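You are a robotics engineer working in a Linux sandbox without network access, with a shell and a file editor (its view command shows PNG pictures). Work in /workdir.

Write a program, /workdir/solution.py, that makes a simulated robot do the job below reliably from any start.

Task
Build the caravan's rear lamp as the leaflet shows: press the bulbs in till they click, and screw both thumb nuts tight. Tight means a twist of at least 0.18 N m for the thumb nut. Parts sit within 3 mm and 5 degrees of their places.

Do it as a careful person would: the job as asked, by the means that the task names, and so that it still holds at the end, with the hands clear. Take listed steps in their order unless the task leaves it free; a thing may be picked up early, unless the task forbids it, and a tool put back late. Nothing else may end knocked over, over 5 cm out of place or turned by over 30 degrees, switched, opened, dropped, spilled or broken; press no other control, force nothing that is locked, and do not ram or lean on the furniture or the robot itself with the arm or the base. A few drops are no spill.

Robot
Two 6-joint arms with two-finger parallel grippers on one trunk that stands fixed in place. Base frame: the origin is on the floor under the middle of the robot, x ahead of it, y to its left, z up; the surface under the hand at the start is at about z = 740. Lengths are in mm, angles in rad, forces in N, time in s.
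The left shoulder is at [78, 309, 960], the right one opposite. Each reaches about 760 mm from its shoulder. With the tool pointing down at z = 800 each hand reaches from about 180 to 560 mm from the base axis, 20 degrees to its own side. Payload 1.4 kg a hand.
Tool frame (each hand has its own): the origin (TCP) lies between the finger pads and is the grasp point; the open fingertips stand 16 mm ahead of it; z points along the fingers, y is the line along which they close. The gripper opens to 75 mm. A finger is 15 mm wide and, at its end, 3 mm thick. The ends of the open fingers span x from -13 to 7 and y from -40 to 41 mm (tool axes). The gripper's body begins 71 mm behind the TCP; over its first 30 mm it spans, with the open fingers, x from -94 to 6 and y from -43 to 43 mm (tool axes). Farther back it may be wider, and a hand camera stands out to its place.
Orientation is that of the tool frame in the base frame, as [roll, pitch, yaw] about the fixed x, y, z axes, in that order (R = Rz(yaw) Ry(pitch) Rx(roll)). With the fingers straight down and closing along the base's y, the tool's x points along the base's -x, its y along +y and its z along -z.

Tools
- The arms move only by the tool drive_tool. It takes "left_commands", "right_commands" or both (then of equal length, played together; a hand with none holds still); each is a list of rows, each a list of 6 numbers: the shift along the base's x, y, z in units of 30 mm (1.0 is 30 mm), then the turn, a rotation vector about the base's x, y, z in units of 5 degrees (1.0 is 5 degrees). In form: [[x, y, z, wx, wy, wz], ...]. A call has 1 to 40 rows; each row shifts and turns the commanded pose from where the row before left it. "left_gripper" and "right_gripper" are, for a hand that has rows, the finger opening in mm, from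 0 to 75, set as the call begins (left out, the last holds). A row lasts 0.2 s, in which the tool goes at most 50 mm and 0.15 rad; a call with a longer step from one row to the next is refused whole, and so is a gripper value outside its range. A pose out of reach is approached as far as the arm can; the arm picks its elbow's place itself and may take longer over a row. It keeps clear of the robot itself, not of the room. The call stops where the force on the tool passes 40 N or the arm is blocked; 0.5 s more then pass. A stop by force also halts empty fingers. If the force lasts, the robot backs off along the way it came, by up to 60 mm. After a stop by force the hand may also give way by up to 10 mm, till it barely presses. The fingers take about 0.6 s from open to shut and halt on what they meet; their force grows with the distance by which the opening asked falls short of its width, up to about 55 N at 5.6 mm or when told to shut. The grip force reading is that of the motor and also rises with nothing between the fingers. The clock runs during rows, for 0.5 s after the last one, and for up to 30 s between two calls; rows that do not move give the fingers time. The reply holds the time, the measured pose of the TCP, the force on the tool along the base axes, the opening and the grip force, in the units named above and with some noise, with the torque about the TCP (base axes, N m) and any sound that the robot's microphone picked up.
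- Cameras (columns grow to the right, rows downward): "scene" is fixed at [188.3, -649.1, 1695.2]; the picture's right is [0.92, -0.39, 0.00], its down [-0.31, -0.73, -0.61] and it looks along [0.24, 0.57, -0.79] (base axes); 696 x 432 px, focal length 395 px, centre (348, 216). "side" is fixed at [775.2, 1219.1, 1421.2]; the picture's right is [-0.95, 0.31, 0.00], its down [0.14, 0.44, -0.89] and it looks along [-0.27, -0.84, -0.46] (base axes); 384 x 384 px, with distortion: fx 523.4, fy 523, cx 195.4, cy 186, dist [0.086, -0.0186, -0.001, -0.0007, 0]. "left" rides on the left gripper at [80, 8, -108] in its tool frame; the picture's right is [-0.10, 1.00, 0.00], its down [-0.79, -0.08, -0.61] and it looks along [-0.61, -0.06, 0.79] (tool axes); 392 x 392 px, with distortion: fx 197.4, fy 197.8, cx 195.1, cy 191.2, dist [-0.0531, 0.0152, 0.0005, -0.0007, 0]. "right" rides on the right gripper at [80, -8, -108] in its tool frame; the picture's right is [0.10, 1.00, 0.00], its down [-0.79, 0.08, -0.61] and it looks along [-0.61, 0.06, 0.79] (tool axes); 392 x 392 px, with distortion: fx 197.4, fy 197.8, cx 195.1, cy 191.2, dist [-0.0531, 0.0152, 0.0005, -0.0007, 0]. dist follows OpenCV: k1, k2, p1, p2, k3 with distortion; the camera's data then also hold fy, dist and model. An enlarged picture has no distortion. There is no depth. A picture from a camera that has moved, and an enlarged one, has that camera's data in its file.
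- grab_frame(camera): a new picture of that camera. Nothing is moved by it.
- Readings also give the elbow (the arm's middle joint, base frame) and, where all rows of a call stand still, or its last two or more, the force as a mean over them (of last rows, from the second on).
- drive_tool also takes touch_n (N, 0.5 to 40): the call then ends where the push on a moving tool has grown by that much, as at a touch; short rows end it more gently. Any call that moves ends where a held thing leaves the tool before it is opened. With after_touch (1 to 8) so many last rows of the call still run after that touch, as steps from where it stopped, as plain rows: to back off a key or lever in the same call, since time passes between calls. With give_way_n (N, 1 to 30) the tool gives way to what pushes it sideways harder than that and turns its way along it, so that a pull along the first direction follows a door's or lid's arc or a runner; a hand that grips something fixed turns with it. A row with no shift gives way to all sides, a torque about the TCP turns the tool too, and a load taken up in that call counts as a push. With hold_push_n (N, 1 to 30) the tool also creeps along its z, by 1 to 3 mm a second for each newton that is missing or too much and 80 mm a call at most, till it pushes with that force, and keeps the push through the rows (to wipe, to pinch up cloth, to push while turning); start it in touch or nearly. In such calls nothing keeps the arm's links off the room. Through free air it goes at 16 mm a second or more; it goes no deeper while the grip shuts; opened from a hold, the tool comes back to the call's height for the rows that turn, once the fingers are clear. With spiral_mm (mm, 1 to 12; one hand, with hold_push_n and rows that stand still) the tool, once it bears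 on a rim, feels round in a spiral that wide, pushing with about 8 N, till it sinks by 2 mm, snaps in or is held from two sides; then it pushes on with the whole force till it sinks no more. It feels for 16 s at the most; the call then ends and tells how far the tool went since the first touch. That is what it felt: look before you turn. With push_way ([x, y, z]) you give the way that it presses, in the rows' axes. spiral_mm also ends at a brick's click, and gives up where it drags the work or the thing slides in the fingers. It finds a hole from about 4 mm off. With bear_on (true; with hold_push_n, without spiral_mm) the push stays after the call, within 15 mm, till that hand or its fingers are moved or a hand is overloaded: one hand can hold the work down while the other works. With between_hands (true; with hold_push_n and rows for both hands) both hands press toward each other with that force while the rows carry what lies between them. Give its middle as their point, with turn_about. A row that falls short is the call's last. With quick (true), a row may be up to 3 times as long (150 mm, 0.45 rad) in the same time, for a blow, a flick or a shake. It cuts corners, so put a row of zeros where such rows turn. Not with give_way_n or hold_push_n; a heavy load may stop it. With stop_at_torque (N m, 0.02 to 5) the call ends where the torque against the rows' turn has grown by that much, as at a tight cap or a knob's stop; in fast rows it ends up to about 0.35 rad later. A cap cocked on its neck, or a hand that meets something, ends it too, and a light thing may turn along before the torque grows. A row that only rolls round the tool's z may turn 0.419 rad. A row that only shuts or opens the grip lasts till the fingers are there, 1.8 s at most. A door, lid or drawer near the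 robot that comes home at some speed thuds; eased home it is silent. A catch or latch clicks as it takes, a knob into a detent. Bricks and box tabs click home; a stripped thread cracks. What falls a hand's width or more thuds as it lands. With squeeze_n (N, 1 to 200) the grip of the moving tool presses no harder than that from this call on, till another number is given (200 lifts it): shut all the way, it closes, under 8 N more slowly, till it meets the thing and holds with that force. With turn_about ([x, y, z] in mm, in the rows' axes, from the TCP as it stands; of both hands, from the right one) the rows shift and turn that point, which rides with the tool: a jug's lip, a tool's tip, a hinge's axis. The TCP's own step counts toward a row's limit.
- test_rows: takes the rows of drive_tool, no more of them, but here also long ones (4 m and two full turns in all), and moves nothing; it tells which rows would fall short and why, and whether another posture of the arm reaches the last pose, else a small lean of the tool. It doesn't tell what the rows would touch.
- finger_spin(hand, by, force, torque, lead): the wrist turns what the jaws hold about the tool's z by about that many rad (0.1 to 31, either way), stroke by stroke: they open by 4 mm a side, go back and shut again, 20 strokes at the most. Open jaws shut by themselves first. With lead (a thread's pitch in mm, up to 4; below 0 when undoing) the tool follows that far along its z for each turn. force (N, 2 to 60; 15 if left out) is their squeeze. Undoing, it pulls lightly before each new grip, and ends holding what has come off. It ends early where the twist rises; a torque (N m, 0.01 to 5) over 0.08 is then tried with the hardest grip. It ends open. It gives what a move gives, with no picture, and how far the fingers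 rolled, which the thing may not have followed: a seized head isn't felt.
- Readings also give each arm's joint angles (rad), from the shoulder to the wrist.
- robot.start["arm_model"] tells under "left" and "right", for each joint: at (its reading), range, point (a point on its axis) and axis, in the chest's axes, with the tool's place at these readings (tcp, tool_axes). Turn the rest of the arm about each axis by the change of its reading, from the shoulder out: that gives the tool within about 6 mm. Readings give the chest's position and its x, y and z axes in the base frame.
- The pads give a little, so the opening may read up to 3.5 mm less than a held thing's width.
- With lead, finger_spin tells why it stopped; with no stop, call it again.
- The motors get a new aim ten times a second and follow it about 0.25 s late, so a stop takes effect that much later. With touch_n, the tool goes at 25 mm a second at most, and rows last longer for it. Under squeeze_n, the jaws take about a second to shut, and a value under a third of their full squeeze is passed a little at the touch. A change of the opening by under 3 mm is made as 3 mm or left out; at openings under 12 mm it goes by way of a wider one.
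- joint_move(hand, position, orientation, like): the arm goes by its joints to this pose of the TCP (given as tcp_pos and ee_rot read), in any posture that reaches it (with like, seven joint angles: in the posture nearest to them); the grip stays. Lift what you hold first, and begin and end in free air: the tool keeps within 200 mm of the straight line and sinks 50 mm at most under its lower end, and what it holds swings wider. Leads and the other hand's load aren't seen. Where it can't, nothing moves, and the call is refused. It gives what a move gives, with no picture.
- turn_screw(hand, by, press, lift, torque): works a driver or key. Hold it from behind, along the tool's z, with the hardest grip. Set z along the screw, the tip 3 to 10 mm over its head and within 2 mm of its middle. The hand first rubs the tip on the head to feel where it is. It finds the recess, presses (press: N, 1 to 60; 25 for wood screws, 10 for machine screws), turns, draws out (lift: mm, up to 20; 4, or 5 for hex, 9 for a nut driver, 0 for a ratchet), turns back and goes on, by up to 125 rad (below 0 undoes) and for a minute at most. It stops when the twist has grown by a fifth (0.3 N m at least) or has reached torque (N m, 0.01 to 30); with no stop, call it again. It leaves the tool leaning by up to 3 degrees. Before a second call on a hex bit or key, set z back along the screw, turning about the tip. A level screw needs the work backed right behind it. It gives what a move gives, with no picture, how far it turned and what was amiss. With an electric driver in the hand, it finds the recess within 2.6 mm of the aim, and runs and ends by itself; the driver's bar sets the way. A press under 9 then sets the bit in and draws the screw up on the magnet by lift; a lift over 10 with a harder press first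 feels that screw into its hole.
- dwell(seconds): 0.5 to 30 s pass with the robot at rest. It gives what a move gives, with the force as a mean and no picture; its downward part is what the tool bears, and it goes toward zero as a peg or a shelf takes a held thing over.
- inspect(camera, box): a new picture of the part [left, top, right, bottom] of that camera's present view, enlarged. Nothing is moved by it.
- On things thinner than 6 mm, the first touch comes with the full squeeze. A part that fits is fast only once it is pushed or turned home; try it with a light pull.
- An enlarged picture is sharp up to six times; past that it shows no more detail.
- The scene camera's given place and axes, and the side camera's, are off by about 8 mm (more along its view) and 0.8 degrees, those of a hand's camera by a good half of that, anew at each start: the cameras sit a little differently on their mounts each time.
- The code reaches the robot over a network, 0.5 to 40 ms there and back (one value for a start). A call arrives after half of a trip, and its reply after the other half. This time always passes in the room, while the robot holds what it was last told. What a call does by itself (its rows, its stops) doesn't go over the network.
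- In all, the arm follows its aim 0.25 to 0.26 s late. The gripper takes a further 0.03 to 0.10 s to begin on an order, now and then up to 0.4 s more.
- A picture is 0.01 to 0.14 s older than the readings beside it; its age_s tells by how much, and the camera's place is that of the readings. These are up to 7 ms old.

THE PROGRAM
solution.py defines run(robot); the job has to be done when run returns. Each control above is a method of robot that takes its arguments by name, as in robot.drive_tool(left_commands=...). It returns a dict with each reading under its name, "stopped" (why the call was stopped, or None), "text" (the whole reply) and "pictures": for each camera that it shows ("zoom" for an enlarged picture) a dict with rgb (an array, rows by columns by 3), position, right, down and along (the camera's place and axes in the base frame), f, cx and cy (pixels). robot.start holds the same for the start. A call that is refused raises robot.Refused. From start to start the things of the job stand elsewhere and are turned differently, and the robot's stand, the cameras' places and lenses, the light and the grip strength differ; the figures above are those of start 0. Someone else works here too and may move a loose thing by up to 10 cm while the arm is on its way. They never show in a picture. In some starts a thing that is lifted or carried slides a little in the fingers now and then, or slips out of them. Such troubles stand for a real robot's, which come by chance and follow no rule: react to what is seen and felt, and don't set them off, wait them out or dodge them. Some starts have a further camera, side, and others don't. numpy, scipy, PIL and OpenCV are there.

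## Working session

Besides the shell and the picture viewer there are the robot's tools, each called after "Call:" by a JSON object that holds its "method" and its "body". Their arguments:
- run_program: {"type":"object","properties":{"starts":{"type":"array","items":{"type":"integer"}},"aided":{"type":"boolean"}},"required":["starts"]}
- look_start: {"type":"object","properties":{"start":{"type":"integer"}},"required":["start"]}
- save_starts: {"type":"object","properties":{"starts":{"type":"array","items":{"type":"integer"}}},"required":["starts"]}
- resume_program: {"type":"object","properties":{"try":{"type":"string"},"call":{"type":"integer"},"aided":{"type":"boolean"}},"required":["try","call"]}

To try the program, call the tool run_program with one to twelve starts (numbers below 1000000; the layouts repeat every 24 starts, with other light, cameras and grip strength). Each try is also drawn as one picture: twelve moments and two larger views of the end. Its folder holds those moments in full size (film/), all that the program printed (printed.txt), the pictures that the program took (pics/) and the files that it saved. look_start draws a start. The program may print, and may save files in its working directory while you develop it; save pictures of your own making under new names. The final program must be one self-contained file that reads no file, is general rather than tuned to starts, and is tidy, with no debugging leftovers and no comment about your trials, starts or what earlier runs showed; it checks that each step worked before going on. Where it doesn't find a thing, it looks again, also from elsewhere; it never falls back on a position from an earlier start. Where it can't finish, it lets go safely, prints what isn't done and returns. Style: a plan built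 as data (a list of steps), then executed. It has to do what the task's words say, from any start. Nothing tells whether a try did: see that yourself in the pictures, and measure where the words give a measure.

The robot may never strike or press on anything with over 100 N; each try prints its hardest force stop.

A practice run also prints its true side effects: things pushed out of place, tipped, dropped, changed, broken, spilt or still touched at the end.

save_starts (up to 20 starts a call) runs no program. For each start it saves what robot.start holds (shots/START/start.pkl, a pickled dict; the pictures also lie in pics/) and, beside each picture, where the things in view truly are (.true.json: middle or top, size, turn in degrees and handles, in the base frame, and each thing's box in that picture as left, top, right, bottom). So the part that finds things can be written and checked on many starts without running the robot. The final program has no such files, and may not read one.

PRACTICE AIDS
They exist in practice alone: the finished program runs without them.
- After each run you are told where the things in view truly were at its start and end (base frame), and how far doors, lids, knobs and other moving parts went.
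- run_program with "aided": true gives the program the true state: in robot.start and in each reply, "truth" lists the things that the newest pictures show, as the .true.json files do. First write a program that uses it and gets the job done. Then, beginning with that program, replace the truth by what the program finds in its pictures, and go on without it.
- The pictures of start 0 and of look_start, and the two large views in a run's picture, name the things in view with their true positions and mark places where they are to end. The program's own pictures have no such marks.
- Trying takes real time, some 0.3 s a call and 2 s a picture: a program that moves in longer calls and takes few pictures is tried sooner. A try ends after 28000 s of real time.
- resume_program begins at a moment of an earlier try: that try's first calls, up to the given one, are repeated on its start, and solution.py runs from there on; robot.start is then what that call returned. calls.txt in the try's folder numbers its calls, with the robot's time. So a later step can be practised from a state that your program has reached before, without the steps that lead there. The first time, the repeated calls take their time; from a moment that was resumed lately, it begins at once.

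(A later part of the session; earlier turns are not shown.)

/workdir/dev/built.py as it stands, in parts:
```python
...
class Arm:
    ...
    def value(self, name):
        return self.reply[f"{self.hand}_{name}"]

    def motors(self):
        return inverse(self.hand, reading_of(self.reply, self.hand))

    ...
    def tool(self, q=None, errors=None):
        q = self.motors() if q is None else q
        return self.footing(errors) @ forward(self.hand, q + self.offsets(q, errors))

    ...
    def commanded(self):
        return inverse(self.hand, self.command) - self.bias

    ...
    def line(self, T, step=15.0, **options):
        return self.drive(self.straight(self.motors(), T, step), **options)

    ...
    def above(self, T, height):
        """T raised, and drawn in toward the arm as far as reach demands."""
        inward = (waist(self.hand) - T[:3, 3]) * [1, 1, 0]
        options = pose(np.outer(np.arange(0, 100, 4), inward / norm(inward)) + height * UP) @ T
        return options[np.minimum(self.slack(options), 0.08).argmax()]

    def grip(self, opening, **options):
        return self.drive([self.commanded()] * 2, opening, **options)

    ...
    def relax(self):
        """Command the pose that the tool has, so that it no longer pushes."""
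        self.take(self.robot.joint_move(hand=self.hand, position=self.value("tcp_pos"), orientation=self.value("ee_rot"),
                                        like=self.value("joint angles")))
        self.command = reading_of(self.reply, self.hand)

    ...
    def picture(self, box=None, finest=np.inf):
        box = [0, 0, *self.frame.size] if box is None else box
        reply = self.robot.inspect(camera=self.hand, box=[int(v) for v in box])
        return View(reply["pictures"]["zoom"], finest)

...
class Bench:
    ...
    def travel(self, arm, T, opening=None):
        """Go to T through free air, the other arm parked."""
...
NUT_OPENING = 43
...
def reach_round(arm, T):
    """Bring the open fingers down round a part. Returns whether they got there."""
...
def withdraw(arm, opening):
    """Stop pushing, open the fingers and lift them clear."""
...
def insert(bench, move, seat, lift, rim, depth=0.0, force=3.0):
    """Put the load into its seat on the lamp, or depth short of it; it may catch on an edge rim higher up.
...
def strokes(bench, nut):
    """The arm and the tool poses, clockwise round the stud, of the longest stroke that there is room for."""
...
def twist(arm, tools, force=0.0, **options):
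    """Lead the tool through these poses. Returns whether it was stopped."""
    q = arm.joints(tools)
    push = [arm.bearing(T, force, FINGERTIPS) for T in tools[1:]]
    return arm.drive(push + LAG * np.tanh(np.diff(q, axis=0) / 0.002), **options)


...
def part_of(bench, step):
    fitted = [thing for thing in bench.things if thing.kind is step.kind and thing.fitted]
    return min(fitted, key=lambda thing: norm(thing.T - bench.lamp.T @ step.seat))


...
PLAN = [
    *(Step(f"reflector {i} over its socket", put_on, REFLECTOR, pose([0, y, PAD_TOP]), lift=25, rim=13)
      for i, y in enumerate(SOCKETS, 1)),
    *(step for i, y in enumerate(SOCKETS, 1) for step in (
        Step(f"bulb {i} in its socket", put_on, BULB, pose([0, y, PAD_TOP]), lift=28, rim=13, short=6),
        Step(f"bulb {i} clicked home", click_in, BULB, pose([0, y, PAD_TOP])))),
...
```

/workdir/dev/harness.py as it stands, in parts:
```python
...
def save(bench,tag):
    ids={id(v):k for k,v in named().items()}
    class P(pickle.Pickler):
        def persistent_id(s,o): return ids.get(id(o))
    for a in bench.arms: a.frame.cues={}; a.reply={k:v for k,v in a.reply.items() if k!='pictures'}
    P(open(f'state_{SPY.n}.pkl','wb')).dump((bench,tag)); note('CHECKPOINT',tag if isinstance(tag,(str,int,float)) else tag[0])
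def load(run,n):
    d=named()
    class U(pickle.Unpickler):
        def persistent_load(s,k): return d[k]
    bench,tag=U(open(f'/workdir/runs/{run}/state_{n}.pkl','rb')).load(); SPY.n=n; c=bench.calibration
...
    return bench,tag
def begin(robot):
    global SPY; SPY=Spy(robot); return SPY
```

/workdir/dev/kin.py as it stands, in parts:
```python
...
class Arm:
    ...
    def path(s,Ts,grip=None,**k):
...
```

```bash
cd /workdir && cat src/i_bench.py src/k_job.py
```

```text
# ---------------------------------------------------------------- the bench: what is where, and getting about

PARK = (-35, 8)
SURVEY = ((40, 24), (45, 4), (5, 24), (5, 4), (-30, 24), PARK)      # swing toward the middle and lean (degrees)
FURTHER = ((60, -12), (25, -12), (22, 14), (20, 40), (-12, 40), (-12, -12), (-55, -8), (-55, 20))


def posture(hand, swing, lean):
    return np.array([SIDE[hand] * swing * DEG, 0.25, 1.45, np.pi - lean * DEG - 1.7, 0, 0])


class Bench:
    def __init__(self, robot):
        self.robot, self.calibration = robot, Calibration(robot)
        self.arms = list(self.calibration.arms.values())
        self.lamp = Thing(BASE, self.calibration.lamp(), fitted=True)
        self.things = [self.lamp, STAND, UNSEEN]
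        self.out = None                      # the arm that is away from its parking place

    def others(self, *but):
        held = [arm.load for arm in self.arms]
        return [thing for thing in self.things if thing not in held and thing not in but]

    # -- moving

    def room(self, arm, poses):
        """How far hand and load stay from everything at these poses of the tool."""
        points = hand_points(arm.hand, arm.value("opening"))
        if arm.load:
            points = np.vstack([points, moved(arm.hold, outside(arm.load.kind))])
        return np.minimum(clearance(poses, points, self.others()), headroom(poses, points))

    def travel(self, arm, T, opening=None):
        """Go to T through free air, the other arm parked."""
        if self.out not in (None, arm):
            self.park(self.out)
        self.out = arm
        start = arm.tool()
        enough = min(30, *self.room(arm, np.array([start, T]))) - 3
        routes = []
        for rise, fall in ((0, 0), (50, 0), (0, 50), (50, 50), (110, 50), (50, 110), (110, 110), (180, 180)):
            stops = [arm.joints(arm.above(P, up) if up else P) for P, up in ((start, 0), (start, rise), (T, fall), (T, 0))]
            room = self.room(arm, arm.tool(np.vstack([np.linspace(a, b, 24) for a, b in zip(stops, stops[1:])])))
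            routes.append((room.min(), stops))
            if room.min() >= enough and room[26:46].min() >= enough + 2:
                break
        room, stops = routes[-1] if routes[-1][0] >= enough else max(routes, key=lambda route: route[0])
        note("travel", len(routes), room, enough)
        arm.sweep([np.clip(q, LOW, HIGH) for q in stops[1:]], grip=opening)

    def park(self, arm):
        self.out = arm
        self.travel(arm, arm.tool(posture(arm.hand, *PARK)), None if arm.load else 75)
        self.out = None

    def viewpoints(self, arm, targets, ahead, count):
        """Free poses, as unlike as can be, that have one of the targets this far ahead of the fingers."""
        n, draw = 3000, RANDOM.uniform
        P = targets[RANDOM.integers(len(targets), size=n)]
        way = P - waist(arm.hand)
        R = (leaning(np.arctan2(way[:, 1], way[:, 0]), draw(-15, 45, n) * DEG)
             @ turn(0, draw(-40, 40, n) * DEG) @ turn(2, draw(-100, 100, n) * DEG))
        offset = np.c_[draw(-0.1, 0.5, n), draw(-0.2, 0.2, n), np.ones(n)] * draw(*ahead, (n, 1))
        T = pose(P - (R @ offset[..., None])[..., 0], R)
        T = T[arm.slack(T) > 0.1]
        T = T[self.room(arm, T) >= 40]
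        Q, chosen = arm.joints(T) * [1, 1, 1, 1, 1, 0.5], [0]
        while len(chosen) < min(count, len(T)):
            chosen.append(np.min([norm(Q - Q[k], axis=1) for k in chosen], 0).argmax())
        return T[chosen[:len(T)]]

    # -- looking

    def shoot(self, arm):
        arm.rest()
        w, h = arm.frame.size
        return Shot(arm, [arm.picture([left, 0, left + 0.55 * w, 0.55 * h]) for left in (0, 0.45 * w)])

    def screens(self, arm, *but):
        """All that may stand before the arm's camera."""
        eye = inv(arm.camera())
        bodies = arm.screens() + [b for thing in self.others(*but) for b in placed(thing.kind.shape, eye @ thing.T)]
        if arm.load and arm.load not in but:
            bodies += placed(arm.load.kind.shape, inv(arm.lens()) @ arm.hold)
        return bodies

    def sight_lamp(self, arm, spans=((-185, 0), (0, 185)), guess=None):
        """Measure the lamp from where the arm is and learn from it. Returns its pose as seen, or None."""
        arm.rest()
        T, H, scatter = self.calibration.linear(arm, self.calibration.state)
        doubt = 4 * (H @ self.calibration.cover @ H.T + scatter)
        if guess is not None:
            T, doubt = inv(arm.camera()) @ guess, spread(2, 2, 10, 15)
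        screens = self.screens(arm, self.lamp)
        if np.trace(doubt[3:, 3:]) > 60:
            T = seek([arm.picture()], LAMP, T, doubt, screens, 0.8, 30).T
        views = [arm.close_up(moved(T, [[x, y, DECK] for x in (-50, 50) for y in span]), 5) for span in spans]
        found = fit(views, LAMP, T, doubt + spread(0.3, 0.3, 1, 1), screens, 8)
        note("lamp", arm.hand, found.share, found.count, (arm.camera() @ found.T)[:3, 3] - self.lamp.T[:3, 3], show=(views, LAMP, found.T, screens))
        if found.share < 0.7 or found.count < 80:
            return None
        self.calibration.learn(arm, found.T, found.info)
        shift = self.calibration.lamp() @ inv(self.lamp.T)
        for thing in self.things:
            if thing.fitted:
                thing.T = shift @ thing.T
        return arm.camera() @ found.T

    def calibrate(self):
        """Find the lamp, and from many sights of it the errors of both arms."""
        for arm in self.arms:
            arm.sweep([posture(arm.hand, *PARK)], grip=75)
        for arm in self.arms:
            sights = 0
            for swing, lean in SURVEY[:4] + ((25, 30), (55, 20)):
                arm.sweep([posture(arm.hand, swing, lean)])
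                if sights:
                    sights += self.sight_lamp(arm) is not None
                    if sights == 3:
                        break
                    continue
                for _, guess in itertools.islice(likely_places([self.shoot(arm)], BASE, [], np.arange(-20, 21, 2) * DEG), 2):
                    if arm is self.arms[0]:
                        self.calibration.state[:3] = *guess[:2, 3], yaw_of(guess)
                    sights = int(self.sight_lamp(arm, guess=guess) is not None)
                    if sights:
                        break
            if not sights:
                raise Trouble(f"the {arm.hand} camera does not find the lamp's base")
            self.out = arm
            for T in self.viewpoints(arm, moved(self.lamp.T, [[0, y, DECK] for y in SOCKETS]), (110, 220), 9):
                self.travel(arm, T)
                self.sight_lamp(arm)
            self.park(arm)

    def survey(self):
        """Find all loose things anew; while some are missing, look from other places too."""
        shots, kept = [], [thing for thing in self.things if thing.fitted or thing.kind in (STAND.kind, LEAFLET)]
        for postures in (SURVEY, FURTHER):
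            for arm, (swing, lean) in itertools.product(self.arms, postures):
                self.travel(arm, arm.tool(posture(arm.hand, swing, lean)), 75)
                shots.append(self.shoot(arm))
            self.things = list(kept)
            find_things(shots, self.things)
            note("survey", [k.name for k in LOOSE if sum(t.kind is k for t in self.things) < k.number], shots=shots)
            if all(sum(thing.kind is kind for thing in self.things) == kind.number for kind in LOOSE):
                break

    def look_at(self, arm, thing):
        """Measure a thing on the table from close by. Returns whether it is there."""
        kind = thing.kind
        arm.rest()
        view = arm.close_up(moved(inv(arm.camera()) @ thing.T, outside(kind)), 18)
        shot, screens = Shot(arm, [view], self.screens(arm)), self.screens(arm, thing)
        doubt = carried(spread(0.2, 8, 5, 0.4), kind.rest)
        found = seek([view], kind.shape, inv(arm.camera()) @ thing.T, doubt, screens, 0.7, 8)
        T = arm.camera() @ found.T @ inv(kind.rest)
        T = on_table(*T[:2, 3], yaw_of(T)) @ kind.rest
        if kind in LENSES:
            T, clear = lens_turn(shot, kind, T, self.others(thing))
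            note("flanges", clear, yaw_of(inv(thing.T) @ T) / DEG)
        colour = in_sight(shot, kind, T, self.others(thing))[1]
        note("look", kind.name, found.share, found.count, T[:3, 3] - thing.T[:3, 3], colour, show=([view], kind.shape, found.T, screens), raw=(shot, inv(arm.camera()) @ thing.T, found.T))
        if found.share < 0.4 or found.count < 12 or colour < 0:
            return False
        thing.T = T
        return True

    def look_at_load(self, arm, fresh=False):
        """Measure how the load sits in the fingers; unless the grip is fresh, only a clear change counts."""
        kind, guess = arm.load.kind, inv(arm.lens()) @ arm.hold
        view = arm.close_up(moved(guess, outside(kind)), 12)
        screens = self.screens(arm, *self.things)
        doubt = carried(np.diag(np.square([0.7 * DEG, 2 * DEG, 0.7 * DEG, 1, 0.5, 1])), arm.hold)
        same = fit([view], kind.shape, guess, doubt * 1e-4, screens, 3)
        found = seek([view], kind.shape, guess, doubt, screens, 0.7, 5)
        change = log(arm.lens() @ found.T @ inv(arm.hold))
        note("load", kind.name, found.share, found.count, change[:3] / DEG, change[3:], same.share, show=([view], kind.shape, found.T, screens), raw=(view, guess, found.T, arm.hold, arm.tool(), screens))
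        if found.share > max(0.4, 0 if fresh else same.share + 0.15):
            arm.hold = arm.lens() @ found.T


# ---------------------------------------------------------------- the job


@dataclass
class Step:
    words: str
    action: object
    kind: Kind
    seat: np.ndarray     # the part's place on the lamp
    lift: float = 0.0    # how high over its seat the part is free of the rest
    rim: float = 0.0     # how high over its seat it may catch on an edge
    short: float = 0.0   # how far short of its seat it may come to rest before it is fastened


def put_on(bench, step):
    loose = [thing for thing in bench.things if thing.kind is step.kind and not thing.fitted]
    move = fetch(bench, sorted(loose, key=lambda thing: -thing.T[1, 3]), bench.lamp.T @ step.seat, step.lift)
    arm, part = move.arm, move.arm.load
    arm.clicked = False
    insert(bench, move, step.seat, step.lift, step.rim, step.short)
    withdraw(arm, min(arm.value("opening") + 17, 75))
    part.T, part.fitted, part.fast = bench.lamp.T @ step.seat, True, arm.clicked
    arm.rest()
    note("left", step.words, keep=(arm, part, bench))


def part_of(bench, step):
    fitted = [thing for thing in bench.things if thing.kind is step.kind and thing.fitted]
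    return min(fitted, key=lambda thing: norm(thing.T - bench.lamp.T @ step.seat))


def click_in(bench, step):
    bulb = part_of(bench, step)
    if not bulb.fast and not press_from_above(bench, bulb):
        raise Trouble("the bulb does not click")


def tighten(bench, step):
    screw_down(bench, part_of(bench, step))


def across(y, z):
    return pose([0, y, z], turn(2, np.pi / 2))


PLAN = [
    *(Step(f"reflector {i} over its socket", put_on, REFLECTOR, pose([0, y, PAD_TOP]), lift=25, rim=13)
      for i, y in enumerate(SOCKETS, 1)),
    *(step for i, y in enumerate(SOCKETS, 1) for step in (
        Step(f"bulb {i} in its socket", put_on, BULB, pose([0, y, PAD_TOP]), lift=28, rim=13, short=6),
        Step(f"bulb {i} clicked home", click_in, BULB, pose([0, y, PAD_TOP])))),
    *(Step(f"{kind.name} over bulb {i}", put_on, kind, across(y, DECK), lift=66, rim=27)
      for i, (y, kind) in enumerate(zip(SOCKETS, (ORANGE, RED, WHITE, RED)), 1)),
    Step("frame over the lenses", put_on, FRAME, across(0, 24), lift=64, rim=54),
    *(step for i, y in enumerate(STUDS, 1) for step in (
        Step(f"thumb nut {i} on its stud", put_on, NUT, pose([0, y, 36]), lift=26, rim=14, short=6),
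        Step(f"thumb nut {i} tight", tighten, NUT, pose([0, y, 36])))),
]


def clear_hands(bench):
    """Put down whatever is held and park the arm."""
    arm = bench.out
    if arm is None:
        return
    if arm.load:
        arm.relax()
        arm.line(arm.above(arm.tool(), 20), step=6)
        set_down(bench, spare_place(arm, bench.others()))
    else:
        withdraw(arm, arm.value("opening") + 15 * (arm.value("opening") > 4))
    bench.park(arm)


def work(bench, steps):
    for step in steps:
        for tried in range(5):
            try:
                if tried:
                    clear_hands(bench)
                    bench.survey()
                    note("CHECK", bench, PLAN.index(step))
                step.action(bench, step)
                break
            except (Trouble, bench.robot.Refused) as trouble:
                note("TROUBLE", step.words, trouble)
        else:
            raise Trouble(step.words)
        note("CHECK", bench, PLAN.index(step) + 1)
    bench.park(bench.out)
```

```bash
cd /workdir && cat src/j_hands.py; cat dev/mk.py dev/harness.py dev/st.py dev/ed.py dev/build.py
```

```text
# ---------------------------------------------------------------- taking, setting down and fitting

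NUT_OPENING = 43
TIGHT = 0.40         # N m as read: the 0.18 asked for, the joints' friction and a margin


def reach_round(arm, T):
    """Bring the open fingers down round a part. Returns whether they got there."""
    arm.line(raised(T, 2), step=8)
    arm.settle(T, 1.3, 4)
    miss = moved(arm.tool(), FINGERTIPS) - moved(T, FINGERTIPS)
    note("reached", miss)
    return miss[2] < 4 and norm(miss) < 6


def slip_over(bench, arm, thing, take):
    """The same for fingers that barely span the part, with tries to either side."""
    for aside in (0, 1, -1, 2, -2):
        arm.poise(raised(thing.T @ take, 9), FINGERTIPS, 7)
        if not aside and not bench.look_at(arm, thing):
            break
        T = thing.T @ take
        miss = arm.land(T, FINGERTIPS, 9, 0, aside * T[:3, 1])
        note("SLIP OVER", aside, miss)
        if miss[2] < 4:
            return True
        arm.relax()
        arm.line(raised(T, 20), step=6)
    return False


def pick(bench, thing, move):
    """Take the thing. Returns False, with the thing's place corrected, if it lies too far from where it was thought."""
    arm, grip, thought = move.arm, move.grip, thing.T
    hover = arm.above(thought @ move.take, 60)
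    bench.travel(arm, hover, grip.opening)
    if not bench.look_at(arm, thing):
        raise Trouble(f"the {thing.kind.name} is not where it was")
    if thing.kind.period == 0:
        thing.T = pose(thing.T[:3, 3], thought[:3, :3])
    change = log(inv(thought) @ thing.T)
    if norm(change[3:]) > 7 or norm(change[:3]) > 7 * DEG:
        return False
    T = thing.T @ move.take
    arm.line(arm.above(T, 30))
    snug = grip.fits and grip.opening - grip.most < 3
    if not (slip_over(bench, arm, thing, move.take) if snug else reach_round(arm, T)):
        arm.relax()
        arm.line(arm.above(T, 40), step=8)
        return False
    before, T = arm.tool(), thing.T @ move.take
    arm.grip(0, squeeze_n=grip.squeeze)
    note("gripped", arm.value("opening"), arm.value("grip_force"), log(inv(before) @ arm.tool())[3:])
    if not grip.least < arm.value("opening") < grip.most:
        raise Trouble(f"the fingers closed to {arm.value('opening')} mm on the {thing.kind.name}")
    error = log(inv(T) @ arm.tool())
    arm.load, arm.grasp, arm.hold = thing, grip, inv(move.take @ exp(error * [0, 1, 0, 1, 0, 1]))
    arm.line(raised(T, 20), step=8)
    arm.line(arm.above(T, 60))
    bench.look_at_load(arm, fresh=True)
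    return True


def withdraw(arm, opening):
    """Stop pushing, open the fingers and lift them clear."""
    arm.relax()
    T = arm.tool()
    if arm.load:
        arm.load.T, arm.load = T @ arm.hold, None
    arm.grip(opening)
    arm.line(raised(T, 22), step=6)
    arm.line(arm.above(T, 65))


def tool_for(arm, place, put):
    """The tool pose that brings the load, as it really sits, to the place; spun like the planned pose put."""
    spin = yaw_of(put @ arm.hold)
    if arm.load.kind.period not in (0, 360):
        spin = np.round(spin / np.pi) * np.pi
    return place @ pose(R=turn(2, spin)) @ inv(arm.hold)


def set_down(bench, move):
    arm, thing = move.arm, move.arm.load
    bench.travel(arm, arm.above(tool_for(arm, move.place, move.put), 40))
    bench.look_at_load(arm)
    T = tool_for(arm, move.place, move.put)
    arm.line(raised(T, 8), step=8)
    arm.lower(T, (0, 0, 0), 0, 1.5)
    note("set down", (arm.tool() - T)[:3, 3])
    withdraw(arm, move.grip.opening)
    flat = thing.T @ inv(thing.kind.rest)
    thing.T = on_table(*flat[:2, 3], yaw_of(flat)) @ thing.kind.rest


def fetch(bench, things, goal, lift):
    """Get one of the things into a grip that can fit it at the goal, by way of other places on the table if need be."""
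    for _ in range(8):
        plans = itertools.chain(((thing, next_move(bench.arms, thing, goal, bench.things, lift)) for thing in things),
                                ((thing, first_hold(bench.arms, thing, bench.things)) for thing in things))
        thing, move = next((plan for plan in plans if plan[1]), (None, None))
        if move is None:
            break
        things = [thing]
        note("move", thing.kind.name, thing.T[:3, 3], move.merit, move.arm.hand, move.place is goal, move.grip.opening,
             np.degrees(np.arccos(-(thing.T @ move.take)[2, 2])), move.place is not None and np.degrees(np.arccos(-(move.place @ move.put)[2, 2])))
        if pick(bench, thing, move):
            if move.place is goal:
                return move
            set_down(bench, spare_place(move.arm, bench.others()) if move.place is None else move)
    raise Trouble("no part is found that can be taken to its place")


def insert(bench, move, seat, lift, rim, depth=0.0, force=3.0):
    """Put the load into its seat on the lamp, or depth short of it; it may catch on an edge rim higher up.

    Returns the tool's pose for the load at its seat."""
    arm, y = move.arm, seat[1, 3]
    lamp = bench.lamp.T
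    T = tool_for(arm, lamp @ seat, move.put)
    bench.travel(arm, arm.above(T, lift + 18))
    arm.line(raised(T, lift), step=8)
    for attempt, (across, along) in enumerate(((0, 0), (0, 1.2), (0, -1.2), (1, 0), (-1, 0), (0, 2.4), (0, -2.4))):
        bench.look_at_load(arm)
        foot = arm.hold[:3, 3]
        arm.poise(raised(tool_for(arm, lamp @ seat, move.put), rim), foot, 7)
        seen = bench.sight_lamp(arm, ((y - 70, y + 70), (-185, 185)))
        lamp = bench.lamp.T if seen is None else seen
        T = tool_for(arm, lamp @ seat, move.put)
        miss = arm.land(raised(T, depth), foot, rim - depth, force, across * T[:3, 1] + along * np.cross(UP, T[:3, 1]))
        note("INSERT", attempt, miss, arm.value("force"), (arm.commanded() - arm.motors()) * 1e3)
        if miss[2] < 2.5 and norm(miss[:2]) < 5:
            return T
        arm.relax()
        arm.line(raised(T, min(lift, rim + 12)), step=6)
    raise Trouble(f"the {arm.load.kind.name} does not go into its seat")


def press_home(arm, T, foot):
    """Press harder and harder, as far as the joints allow, till a click is heard. Returns whether it was."""
    for force in range(6, 37, 3):
        q = arm.bearing(T, force, foot)
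        if abs(q - arm.joints(T)).max() > 0.2 or arm.drive([q] * 2, may_stop=True) or arm.clicked:
            break
    note("pushed", force, moved(arm.tool(), foot) - moved(T, foot), arm.value("force"), arm.reply.get("heard"))
    arm.relax()
    return arm.clicked


def press_from_above(bench, bulb):
    """Take a bulb that stands in its socket with upright fingers and press it home. Returns whether it clicked."""
    options = [(arm, *rate(arm, UPRIGHT, bulb.T, bench.others(bulb), 25)) for arm in bench.arms]
    arm, merit, tools = max(options, key=lambda option: option[1].max())
    T = bulb.T @ tools[merit.argmax()]
    bench.travel(arm, arm.above(T, 45), UPRIGHT.opening)
    arm.line(arm.above(T, 25))
    clicked = False
    if reach_round(arm, T):
        arm.grip(0, squeeze_n=UPRIGHT.squeeze)
        arm.clicked = False
        clicked = press_home(arm, arm.tool(), moved(inv(T), bulb.T[:3, 3]))
    withdraw(arm, UPRIGHT.opening)
    return clicked


def strokes(bench, nut):
    """The arm and the tool poses, clockwise round the stud, of the longest stroke that there is room for."""
    spins, best = pose(R=turn(2, np.arange(0, -720, -4) * DEG)), (0, None, None)
    for arm, lean in itertools.product(bench.arms, range(0, 31, 5)):
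        tools = nut.T @ spins @ middle(0, 14) @ pose(R=leaning(0, lean * DEG)) @ pose([2, 0, -9])
        free = (arm.slack(raised(tools, 6)) > 0.06) & (abs(arm.joints(tools)[:, 5]) < 1.7)
        free[free] = clearance(tools[free], hand_points(arm.hand, NUT_OPENING), bench.others(nut)) > 2
        for able, run in itertools.groupby(range(len(free)), free.__getitem__):
            run = list(run)
            if able and len(run) - lean / 2 > best[0]:
                best = len(run) - lean / 2, arm, tools[run]
    if best[0] < 3:
        raise Trouble("no hand has room to turn the thumb nut")
    note("strokes", best[1].hand, len(best[2]) * 4, np.degrees(np.arccos(-best[2][0, 2, 2])))
    return best[1:]


def twist(arm, tools, force=0.0, **options):
    """Lead the tool through these poses. Returns whether it was stopped."""
    q = arm.joints(tools)
    push = [arm.bearing(T, force, FINGERTIPS) for T in tools[1:]]
    return arm.drive(push + LAG * np.tanh(np.diff(q, axis=0) / 0.002), **options)


def screw_down(bench, nut):
    """Turn the nut stroke by stroke, in small steps wherever it resists, till the twist read is enough."""
    arm, tools = strokes(bench, nut)
    at, last, torques = len(tools) // 2, len(tools) - 1, [0.0]
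    bench.travel(arm, arm.above(tools[at], 45), NUT_OPENING)
    arm.line(arm.above(tools[at], 22))
    if not reach_round(arm, tools[at]):
        raise Trouble("the fingers do not get round the thumb nut")
    for _ in range(10 * 90 // last + 2):
        twist(arm, tools[np.linspace(at, 0, at // 4 + 2).astype(int)], quick=True)
        arm.grip(0, squeeze_n=45)
        if abs(arm.value("opening") - 27) > 3:
            raise Trouble(f"the fingers closed to {arm.value('opening')} mm on the thumb nut")
        at, checking = 0, 0
        while at < last:
            if checking or max(torques[-2:]) > 0.2:
                twist(arm, tools[at:at + 2])
                at, checking = at + 1, max(checking - 1, 0)
            elif twist(arm, tools[np.linspace(at, last, (last - at) // 2 + 2).astype(int)], 1.5, stop_at_torque=0.22, may_stop=True):
                at, checking = max(at, norm((tools - arm.tool())[:, :3, :3], axis=(1, 2)).argmin()), 2
            else:
                at = last
            torques.append(arm.value("ft_torque")[2])
            if not checking and min(torques[-2:]) > 0.8 * TIGHT and np.mean(torques[-2:]) > TIGHT:
                note("TIGHT", torques[-10:])
                withdraw(arm, NUT_OPENING)
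                return
        note("stroke", len(torques), torques[-3:], arm.value("force"), arm.value("opening"), (arm.tool() - tools[at])[:3, 3], arm.reply.get("heard"))
        arm.relax()
        arm.grip(NUT_OPENING)
    raise Trouble("the thumb nut turns without getting tight")


# usage: mk.py            -> whole run ;  mk.py RUN N [first step] [last step] -> resume from a checkpoint
import sys,shutil,time,subprocess
subprocess.run(['python','/workdir/dev/build.py']); a=sys.argv[1:]
s="import sys; sys.path.insert(0,'/workdir/dev')\nimport harness as H\nfrom built import *\ndef run(robot):\n    spy=H.begin(robot)\n"
if a: s+=f"    bench,k=H.load('{a[0]}',{a[1]}); k={a[2] if len(a)>2 else 'k'}; last={a[3] if len(a)>3 else 99}\n    if k<0: bench.survey(); k=0\n"
else: s+="    bench=Bench(spy); bench.calibrate(); H.save(bench,-1); bench.survey(); H.save(bench,0); k=0; last=99\n"
s+="    try: work(bench,PLAN[k:last])\n    except Trouble as t: print('GAVE UP',t)\n"
open('/workdir/solution.py','w').write(s)
import sys,os,pickle,time,numpy as np,cv2
sys.path.insert(0,'/workdir/dev'); cv2.setNumThreads(1)
import built as B
from PIL import Image
np.set_printoptions(precision=1,suppress=True,linewidth=200)
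class Spy:
    def __init__(s,robot): s.r=robot; s.start=robot.start; s.Refused=robot.Refused; s.n=0; s.t=0; s.f=open('calls.log','w')
    def __getattr__(s,name):
        fn=getattr(s.r,name)
        def call(**k):
            r=fn(**k); s.n+=1; s.t=r.get('time_s',s.t)
            if name!='inspect':
                s.f.write(f"#{s.n} {name} { {a:(len(b) if 'commands' in a else b) for a,b in k.items()} }\n"+'\n'.join(l for l in r['text'].split('\n') if not l.startswith(('left_','right_','chest','time_s')))+'\n'); s.f.flush()
                if r.get('stopped'): note('STOPPED',r['stopped'])
                if r.get('heard'): note('HEARD',r['heard'])
            return r
        return call
SPY=None; LOG=open('log.txt','w')
def note(*a,show=None,keep=None,shots=None,raw=None):
    if raw:
        for v in getattr(raw[0],'views',raw[:1]): v.cues={}
        os.makedirs('o',exist_ok=True); pickle.dump((a[1],raw),open(f'o/{SPY.n:04d}_{a[0]}.pkl','wb'))
    if shots and a[1]:
        for s in shots:
            for v in s.views: v.cues={}
        pickle.dump(shots,open(f'shots_{SPY.n}.pkl','wb'))
    if a[0]=='CHECK': return save(a[1],a[2])
    if keep:
        arm,thing,bench=keep; C=B.inv(arm.camera())@thing.T; v=arm.close_up(B.moved(C,B.outside(thing.kind)),15)
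        os.makedirs('o',exist_ok=True); pickle.dump(dict(v=v,C=C,kind=thing.kind.name,screens=bench.screens(arm,thing)),open(f'o/{SPY.n:04d}_left.pkl','wb'))
    fmt=lambda x: f'{x:.2f}' if isinstance(x,(float,np.floating)) else str(x)
    LOG.write(f'#{SPY.n} {SPY.t:.0f}s '+' '.join(map(fmt,a))+'\n'); LOG.flush()
    if show:
        views,shape,T,screens=show; v=views[0]; k=330/v.rgb.shape[1]; im=cv2.resize(v.rgb,None,fx=k,fy=k,interpolation=cv2.INTER_CUBIC)
        for s,X,n in v.edges(shape,T,list(screens),3/k):
            for p in v.pixels(X): im[int(p[1]*k),int(p[0]*k)]=(0,255,0)
        os.makedirs('o',exist_ok=True); Image.fromarray(im).save(f'o/{SPY.n:04d}_{a[0]}.png')
B.note=note
def named():
    d={k:v for k,v in vars(B).items() if isinstance(v,B.Kind)}; d['STAND']=B.STAND; d['STAND.kind']=B.STAND.kind; d['spy']=SPY; d.update({f'{k.name}{i}':g for k,gs in B.GRIPS.items() for i,g in enumerate(gs)}); d['UNSEEN']=B.UNSEEN; return d
def save(bench,tag):
    ids={id(v):k for k,v in named().items()}
    class P(pickle.Pickler):
        def persistent_id(s,o): return ids.get(id(o))
    for a in bench.arms: a.frame.cues={}; a.reply={k:v for k,v in a.reply.items() if k!='pictures'}
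    P(open(f'state_{SPY.n}.pkl','wb')).dump((bench,tag)); note('CHECKPOINT',tag if isinstance(tag,(str,int,float)) else tag[0])
def load(run,n):
    d=named()
    class U(pickle.Unpickler):
        def persistent_load(s,k): return d[k]
    bench,tag=U(open(f'/workdir/runs/{run}/state_{n}.pkl','rb')).load(); SPY.n=n; c=bench.calibration
    for h,a in c.arms.items(): a.errors=c.state[c.slices[h]]; a.clicked=False; a.grasp=getattr(a,'grasp',None)
    return bench,tag
def begin(robot):
    global SPY; SPY=Spy(robot); return SPY
# load a checkpoint offline:  bench=state(run,n)
import sys,os; sys.path.insert(0,'/workdir/dev'); os.chdir('/tmp')
import harness as H, pickle, glob
from built import *
import built
built.note=lambda *a,**k:None
class R: start=None; Refused=KeyError
H.SPY=type('S',(),{})()
def state(run,n): return H.load(run,n)[0]
def sub(f,a,b,n=1):
    f='/workdir/src/'+f if '/' not in f else f
    s=open(f).read(); assert s.count(a)>=1,(f,a); open(f,'w').write(s.replace(a,b,n))
def cut(f,a,b,new):
    f='/workdir/src/'+f; s=open(f).read(); i=s.index(a); j=s.index(b,i) if b else len(s); open(f,'w').write(s[:i]+new+s[j:])
import glob
open('/workdir/dev/built.py','w').write(''.join(open(f).read() for f in sorted(glob.glob('/workdir/src/[a-z]_*.py'))))
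```

```bash
cd /workdir && cat tools/lg tools/sh; grep -n "strokes\|stroke \|TIGHT\|STOPPED" runs/029_start11/log.txt | tail -42 | cut -c1-200; grep -n "strokes\|stroke \|TIGHT" runs/029_start7/log.txt | head -8 | cut -c1-200; grep  "strokes\|TIGHT" runs/027_start*/log.txt runs/029_start5/log.txt | cut -c1-220
```

```text
#!/bin/bash
# compact log: lg RUN [pattern]
grep -E "${2:-TROUBLE|STOPPED|HEARD [^s]|INSERT [1-9]|pushed|TIGHT|survey|strokes}" /workdir/runs/$1/log.txt | cut -c1-${3:-170}
#!/bin/bash
awk -v a=$2 -v b=$3 '{n=substr($1,2)+0} n>=a && n<=b' /workdir/runs/$1/log.txt | grep -v -E "${4:-settle|travel|aim}" | sed 's/stopped in row/row/; s/; the commanded.*//' | cut -c1-${5:-125}
769:#1409 2015s strokes left 204 0.00
773:#1416 2034s STOPPED stopped in row 22 (left hand): the torque grew by the amount asked; the commanded pose is now the measured one
774:#1419 2036s TIGHT [0.0, -0.09, 0.3, 0.57, 0.65]
801:#1464 2101s strokes right 208 0.00
805:#1471 2125s stroke 2 [0.0, 0.08] [6.5, 0.7, -0.8] 26.40 [ 0.1 -0.4 -0.6] None
806:#1476 2143s stroke 3 [0.0, 0.08, 0.07] [4.4, -0.2, 2.4] 26.90 [0.  0.  0.5] None
807:#1481 2160s stroke 4 [0.08, 0.07, 0.06] [6.7, 0.3, 1.9] 26.90 [0.2 0.3 0.4] None
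808:#1486 2177s stroke 5 [0.07, 0.06, 0.06] [4.6, 0.4, 1.2] 26.60 [ 0.3 -0.1  0.9] None
809:#1491 2196s stroke 6 [0.06, 0.06, 0.07] [-0.1, -0.3, 0.3] 26.40 [0.  0.5 0.4] None
810:#1496 2212s stroke 7 [0.06, 0.07, 0.05] [-0.7, 0.4, 0.2] 26.40 [-0.1  0.4  0. ] None
811:#1501 2231s stroke 8 [0.07, 0.05, 0.09] [4.2, -0.5, 2.4] 26.90 [ 0.2 -0.4  1.3] None
812:#1506 2248s stroke 9 [0.05, 0.09, 0.07] [3.9, 0.0, 2.9] 26.90 [0.2 0.1 0.5] None
813:#1511 2264s stroke 10 [0.09, 0.07, 0.07] [0.2, 0.4, 0.8] 26.40 [0.  0.  0.6] None
814:#1516 2282s stroke 11 [0.07, 0.07, 0.09] [3.9, 0.2, 2.1] 26.40 [ 0.2 -0.3  1.2] None
815:#1521 2299s STOPPED stopped in row 22 (right hand): the torque grew by the amount asked; the commanded pose is now the measured one
816:#1523 2301s TIGHT [0.06, 0.07, 0.05, 0.09, 0.07, 0.07, 0.09, -0.08, 0.34, 0.51]
591:#1112 1652s strokes left 208 0.00
600:#1131 1686s stroke 11 [0.05, 0.18, 0.35] [4.3, -1.3, 1.2] 26.40 [ 1.9  1.7 -3.7] None
601:#1138 1703s stroke 14 [0.07, 0.08, 0.11] [4.8, -1.4, 0.7] 26.60 [ 2.   1.8 -2.6] None
603:#1146 1721s TIGHT [0.05, 0.18, 0.35, 0.07, 0.08, 0.11, -0.06, 0.08, 0.39, 0.55]
670:#1253 1872s strokes right 204 0.00
674:#1260 1893s stroke 2 [0.0, 0.02] [3.0, -0.5, 0.5] 26.20 [-0.3  2.9  0.6] None
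692:#1318 1955s strokes right 204 0.00
700:#1329 1983s stroke 2 [0.0, 0.07] [-0.2, 0.1, 1.1] 26.00 [-0.7  2.5  0.9] None
runs/027_start1/log.txt:#1126 1676s strokes left 204 0.00
runs/027_start1/log.txt:#1204 1906s TIGHT [-0.18, 0.26, 0.36, 0.23, 0.17, 0.13, -0.12, 0.3, 0.4, 0.54]
runs/027_start1/log.txt:#1237 1956s strokes right 200 5.00
runs/027_start1/log.txt:#1306 2172s TIGHT [0.03, 0.05, 0.13, -0.1, 0.14, 0.14, -0.16, 0.32, 0.44, 0.45]
runs/027_start4/log.txt:#940 1377s strokes left 200 5.00
runs/027_start4/log.txt:#1008 1595s TIGHT [0.08, 0.06, 0.06, 0.05, -0.09, 0.17, 0.14, -0.07, 0.44, 0.54]
runs/027_start4/log.txt:#1061 1672s strokes right 208 0.00
runs/027_start4/log.txt:#1125 1873s TIGHT [0.03, 0.06, 0.09, 0.07, 0.05, -0.19, 0.17, 0.35, 0.37, 0.46]
runs/029_start5/log.txt:#957 1321s strokes left 204 0.00
runs/029_start5/log.txt:#1017 1521s TIGHT [0.02, 0.07, 0.03, 0.07, 0.1, 0.07, -0.15, 0.31, 0.5, 0.57]
runs/029_start5/log.txt:#1054 1567s strokes right 200 10.00
runs/029_start5/log.txt:#1123 1779s TIGHT [0.07, 0.1, 0.03, 0.1, 0.08, 0.02, -0.24, 0.34, 0.39, 0.46]
```

```bash
cd /workdir && tools/sh 029_start7 1085 1150 "settle|travel|aim" 190; echo; tools/sh 029_start11 1385 1423 "settle|travel|aim" 190; awk '/^#1415 /,/^#1421 /' runs/029_start11/calls.log | cut -c1-220
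```

```text
#1090 1624s reached [ 0.2 -0.1 -0.9]
#1091 1626s gripped 27.10 31.70 [ 0.2 -0.3 -0.3]
#1094 1628s load thumb nut 0.98 55 [-0.  -0.4  0.1] [-0.7 -0.3 -0.7] 0.00
#1097 1634s load thumb nut 0.53 54 [ 0.  -0.5  0. ] [-0.2 -0.1  0.1] 0.51
#1102 1638s lamp left 0.92 343 [-0.2 -0.3  0.3]
#1106 1647s INSERT 0 [-0.2  0.  -1.7] [-1.2, -0.1, 4.5] [ -1.   28.   11.   10.6 -19.    5.4]
#1112 1652s left thumb nut 1 on its stud
#1112 1652s CHECKPOINT 18
#1112 1652s strokes left 208 0.00
#1119 1667s reached [1.4 0.8 1.4]
#1122 1678s STOPPED row 22 (left hand): the torque grew by the amount asked
#1128 1684s STOPPED row 8 (left hand): the torque grew by the amount asked
#1131 1686s stroke 11 [0.05, 0.18, 0.35] [4.3, -1.3, 1.2] 26.40 [ 1.9  1.7 -3.7] None
#1138 1703s stroke 14 [0.07, 0.08, 0.11] [4.8, -1.4, 0.7] 26.60 [ 2.   1.8 -2.6] None
#1143 1719s STOPPED row 21 (left hand): the torque grew by the amount asked
#1146 1721s TIGHT [0.05, 0.18, 0.35, 0.07, 0.08, 0.11, -0.06, 0.08, 0.39, 0.55]
#1150 1726s CHECKPOINT 19
#1150 1726s move thumb nut [346.4  29.1 740. ] 2.22 right True 46 0.00 0.00

#1392 1997s INSERT 1 [ 2.5 -0.3  7.6] [-3.3, 1.3, 5.1] [  1.3  41.1  11.9 -17.5  24.8  -8.6]
#1395 1999s load thumb nut 0.51 47 [-0.1  0.1  0. ] [-0.   0.  -0.2] 0.46
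#1400 2003s lamp left 0.87 273 [0.6 0.3 0. ]
#1403 2010s INSERT 2 [-0.5 -0.6 -2.3] [2.0, -1.9, 5.0] [ 1.1 28.4  8.1  0.1  4.3 -3.3]
#1409 2015s left thumb nut 1 on its stud
#1409 2015s CHECKPOINT 18
#1409 2015s strokes left 204 0.00
#1413 2023s reached [0.2 1.3 0.2]
#1416 2034s STOPPED row 22 (left hand): the torque grew by the amount asked
#1419 2036s TIGHT [0.0, -0.09, 0.3, 0.57, 0.65]
#1423 2040s CHECKPOINT 19
#1423 2040s move thumb nut [406.  154.2 740. ] 1.89 right True 46 24.00 24.00
#1415 drive_tool {'left_commands': 2, 'squeeze_n': 45, 'left_gripper': 0.0}
left joints allow a turn about the tool's z of: [3.84, -0.349]
#1416 drive_tool {'left_commands': 30, 'stop_at_torque': 0.22}
left joints allow a turn about the tool's z of: [1.745, -2.443]
stopped in row 22 (left hand): the torque grew by the amount asked; the commanded pose is now the measured one
#1417 drive_tool {'left_commands': 1}
left joints allow a turn about the tool's z of: [1.571, -2.443]
#1418 drive_tool {'left_commands': 1}
left joints allow a turn about the tool's z of: [1.571, -2.618]
#1419 drive_tool {'left_commands': 1}
left joints allow a turn about the tool's z of: [1.571, -2.618]
#1420 joint_move {'hand': 'left', 'position': [494.4, 109.1, 798.2], 'orientation': [-3.107, 0.016, 2.271], 'like': [0.44, 1.173, 0.0, 0.73, 1.239, 1.532, -0.431]}

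#1421 drive_tool {'left_commands': 2, 'left_gripper': 43.0}
```

```bash
cd /workdir && python dev/build.py && cat > solution.py <<'EOF'
import sys; sys.path.insert(0,'/workdir/dev')
import harness as H
from built import *
from harness import note
def run(robot):
    spy=H.begin(robot); bench,k=H.load('029_start11',1409)
    nut=part_of(bench,PLAN[18]); arm,tools=strokes(bench,nut)
    at,last=len(tools)//2,len(tools)-1
    bench.travel(arm, arm.above(tools[at], 45), NUT_OPENING)
    arm.line(arm.above(tools[at], 22)); reach_round(arm, tools[at])
    def tell(w,at): note(w,at,'tz %.2f'%arm.value('ft_torque')[2],arm.value('force'),np.round(arm.motors(),2).tolist(),(arm.commanded()-arm.motors())*1e3,(arm.tool()-tools[at])[:3,3],arm.value('opening'))
    for s in range(3):
        twist(arm, tools[np.linspace(at, 0, at // 4 + 2).astype(int)], quick=True)
        if s: arm.grip(0, squeeze_n=45)
        for at in range(2,last+1,2):
            twist(arm,tools[at-2:at+1]); tell('free' if not s else 'grip',at)
            if arm.value('ft_torque')[2]>0.9: break
            if at==34: 
                from PIL import Image
                Image.fromarray(arm.picture().rgb).save(f'h{s}.png')
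        arm.relax(); arm.grip(NUT_OPENING)
    withdraw(arm,NUT_OPENING)
EOF
```

```text
(no output)
```

Call:
{"method": "resume_program", "body": {"try": "029_start11", "call": 1409}}

```text
start 11: the program ran to its end; ended at 2126 s after 99 calls; force stops 0; side effects: none; picture: runs/030_start11/film.png
truly, at the start (base frame, mm): lamp reflector middle [344.0, 43.0, 751.0], turned -34.0 degrees; orange lens middle [284.0, -373.0, 769.0], turned -163.0 degrees; lamp reflector middle [568.0, 288.0, 751.0], turned 76.0 degrees; red lens middle [532.0, 488.0, 769.0], turned 154.0 degrees; lamp reflector middle [403.0, -429.0, 751.0], turned -171.0 degrees; white lens middle [371.0, 292.0, 769.0], turned -30.0 degrees; lamp reflector middle [732.0, -311.0, 751.0], turned 27.0 degrees; red lens middle [534.0, -331.0, 769.0], turned 27.0 degrees; lens frame middle [639.0, 48.0, 746.0], turned -89.0 degrees; light bulb middle [732.0, -473.0, 751.0], turned 147.0 degrees; light bulb middle [434.0, -319.0, 751.0], turned -140.0 degrees; light bulb middle [566.0, -552.0, 751.0], turned -55.0 degrees; light bulb middle [630.0, -385.0, 751.0], turned -37.0 degrees; thumb nut middle [407.0, 156.0, 748.0], turned 159.0 degrees; thumb nut middle [535.0, 383.0, 748.0], turned 89.0 degrees; bulb holder middle [540.0, -455.0, 748.0], turned -90.0 degrees
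truly, at the end (base frame, mm): lamp reflector middle [495.0, -18.0, 776.0], turned 53.0 degrees; orange lens middle [495.0, 43.0, 789.0], turned 90.0 degrees; lamp reflector middle [495.0, 43.0, 776.0], turned -15.0 degrees; red lens middle [495.0, -19.0, 789.0], turned 90.0 degrees; lamp reflector middle [495.0, -143.0, 776.0], turned -79.0 degrees; white lens middle [495.0, -81.0, 789.0], turned -90.0 degrees; lamp reflector middle [495.0, -80.0, 776.0], turned 110.0 degrees; red lens middle [419.0, -147.0, 777.0], turned 89.0 degrees; lens frame middle [495.0, -50.0, 770.0], turned -90.0 degrees; light bulb middle [495.0, -143.0, 788.0], turned 117.0 degrees; light bulb middle [495.0, 43.0, 788.0], turned -156.0 degrees; light bulb middle [495.0, -81.0, 788.0], turned 170.0 degrees; light bulb middle [495.0, -19.0, 788.0], turned 126.0 degrees; thumb nut middle [407.0, 156.0, 748.0], turned 159.0 degrees; thumb nut middle [495.0, 110.0, 789.0], turned -118.0 degrees; bulb holder middle [540.0, -455.0, 748.0], turned -90.0 degrees
```

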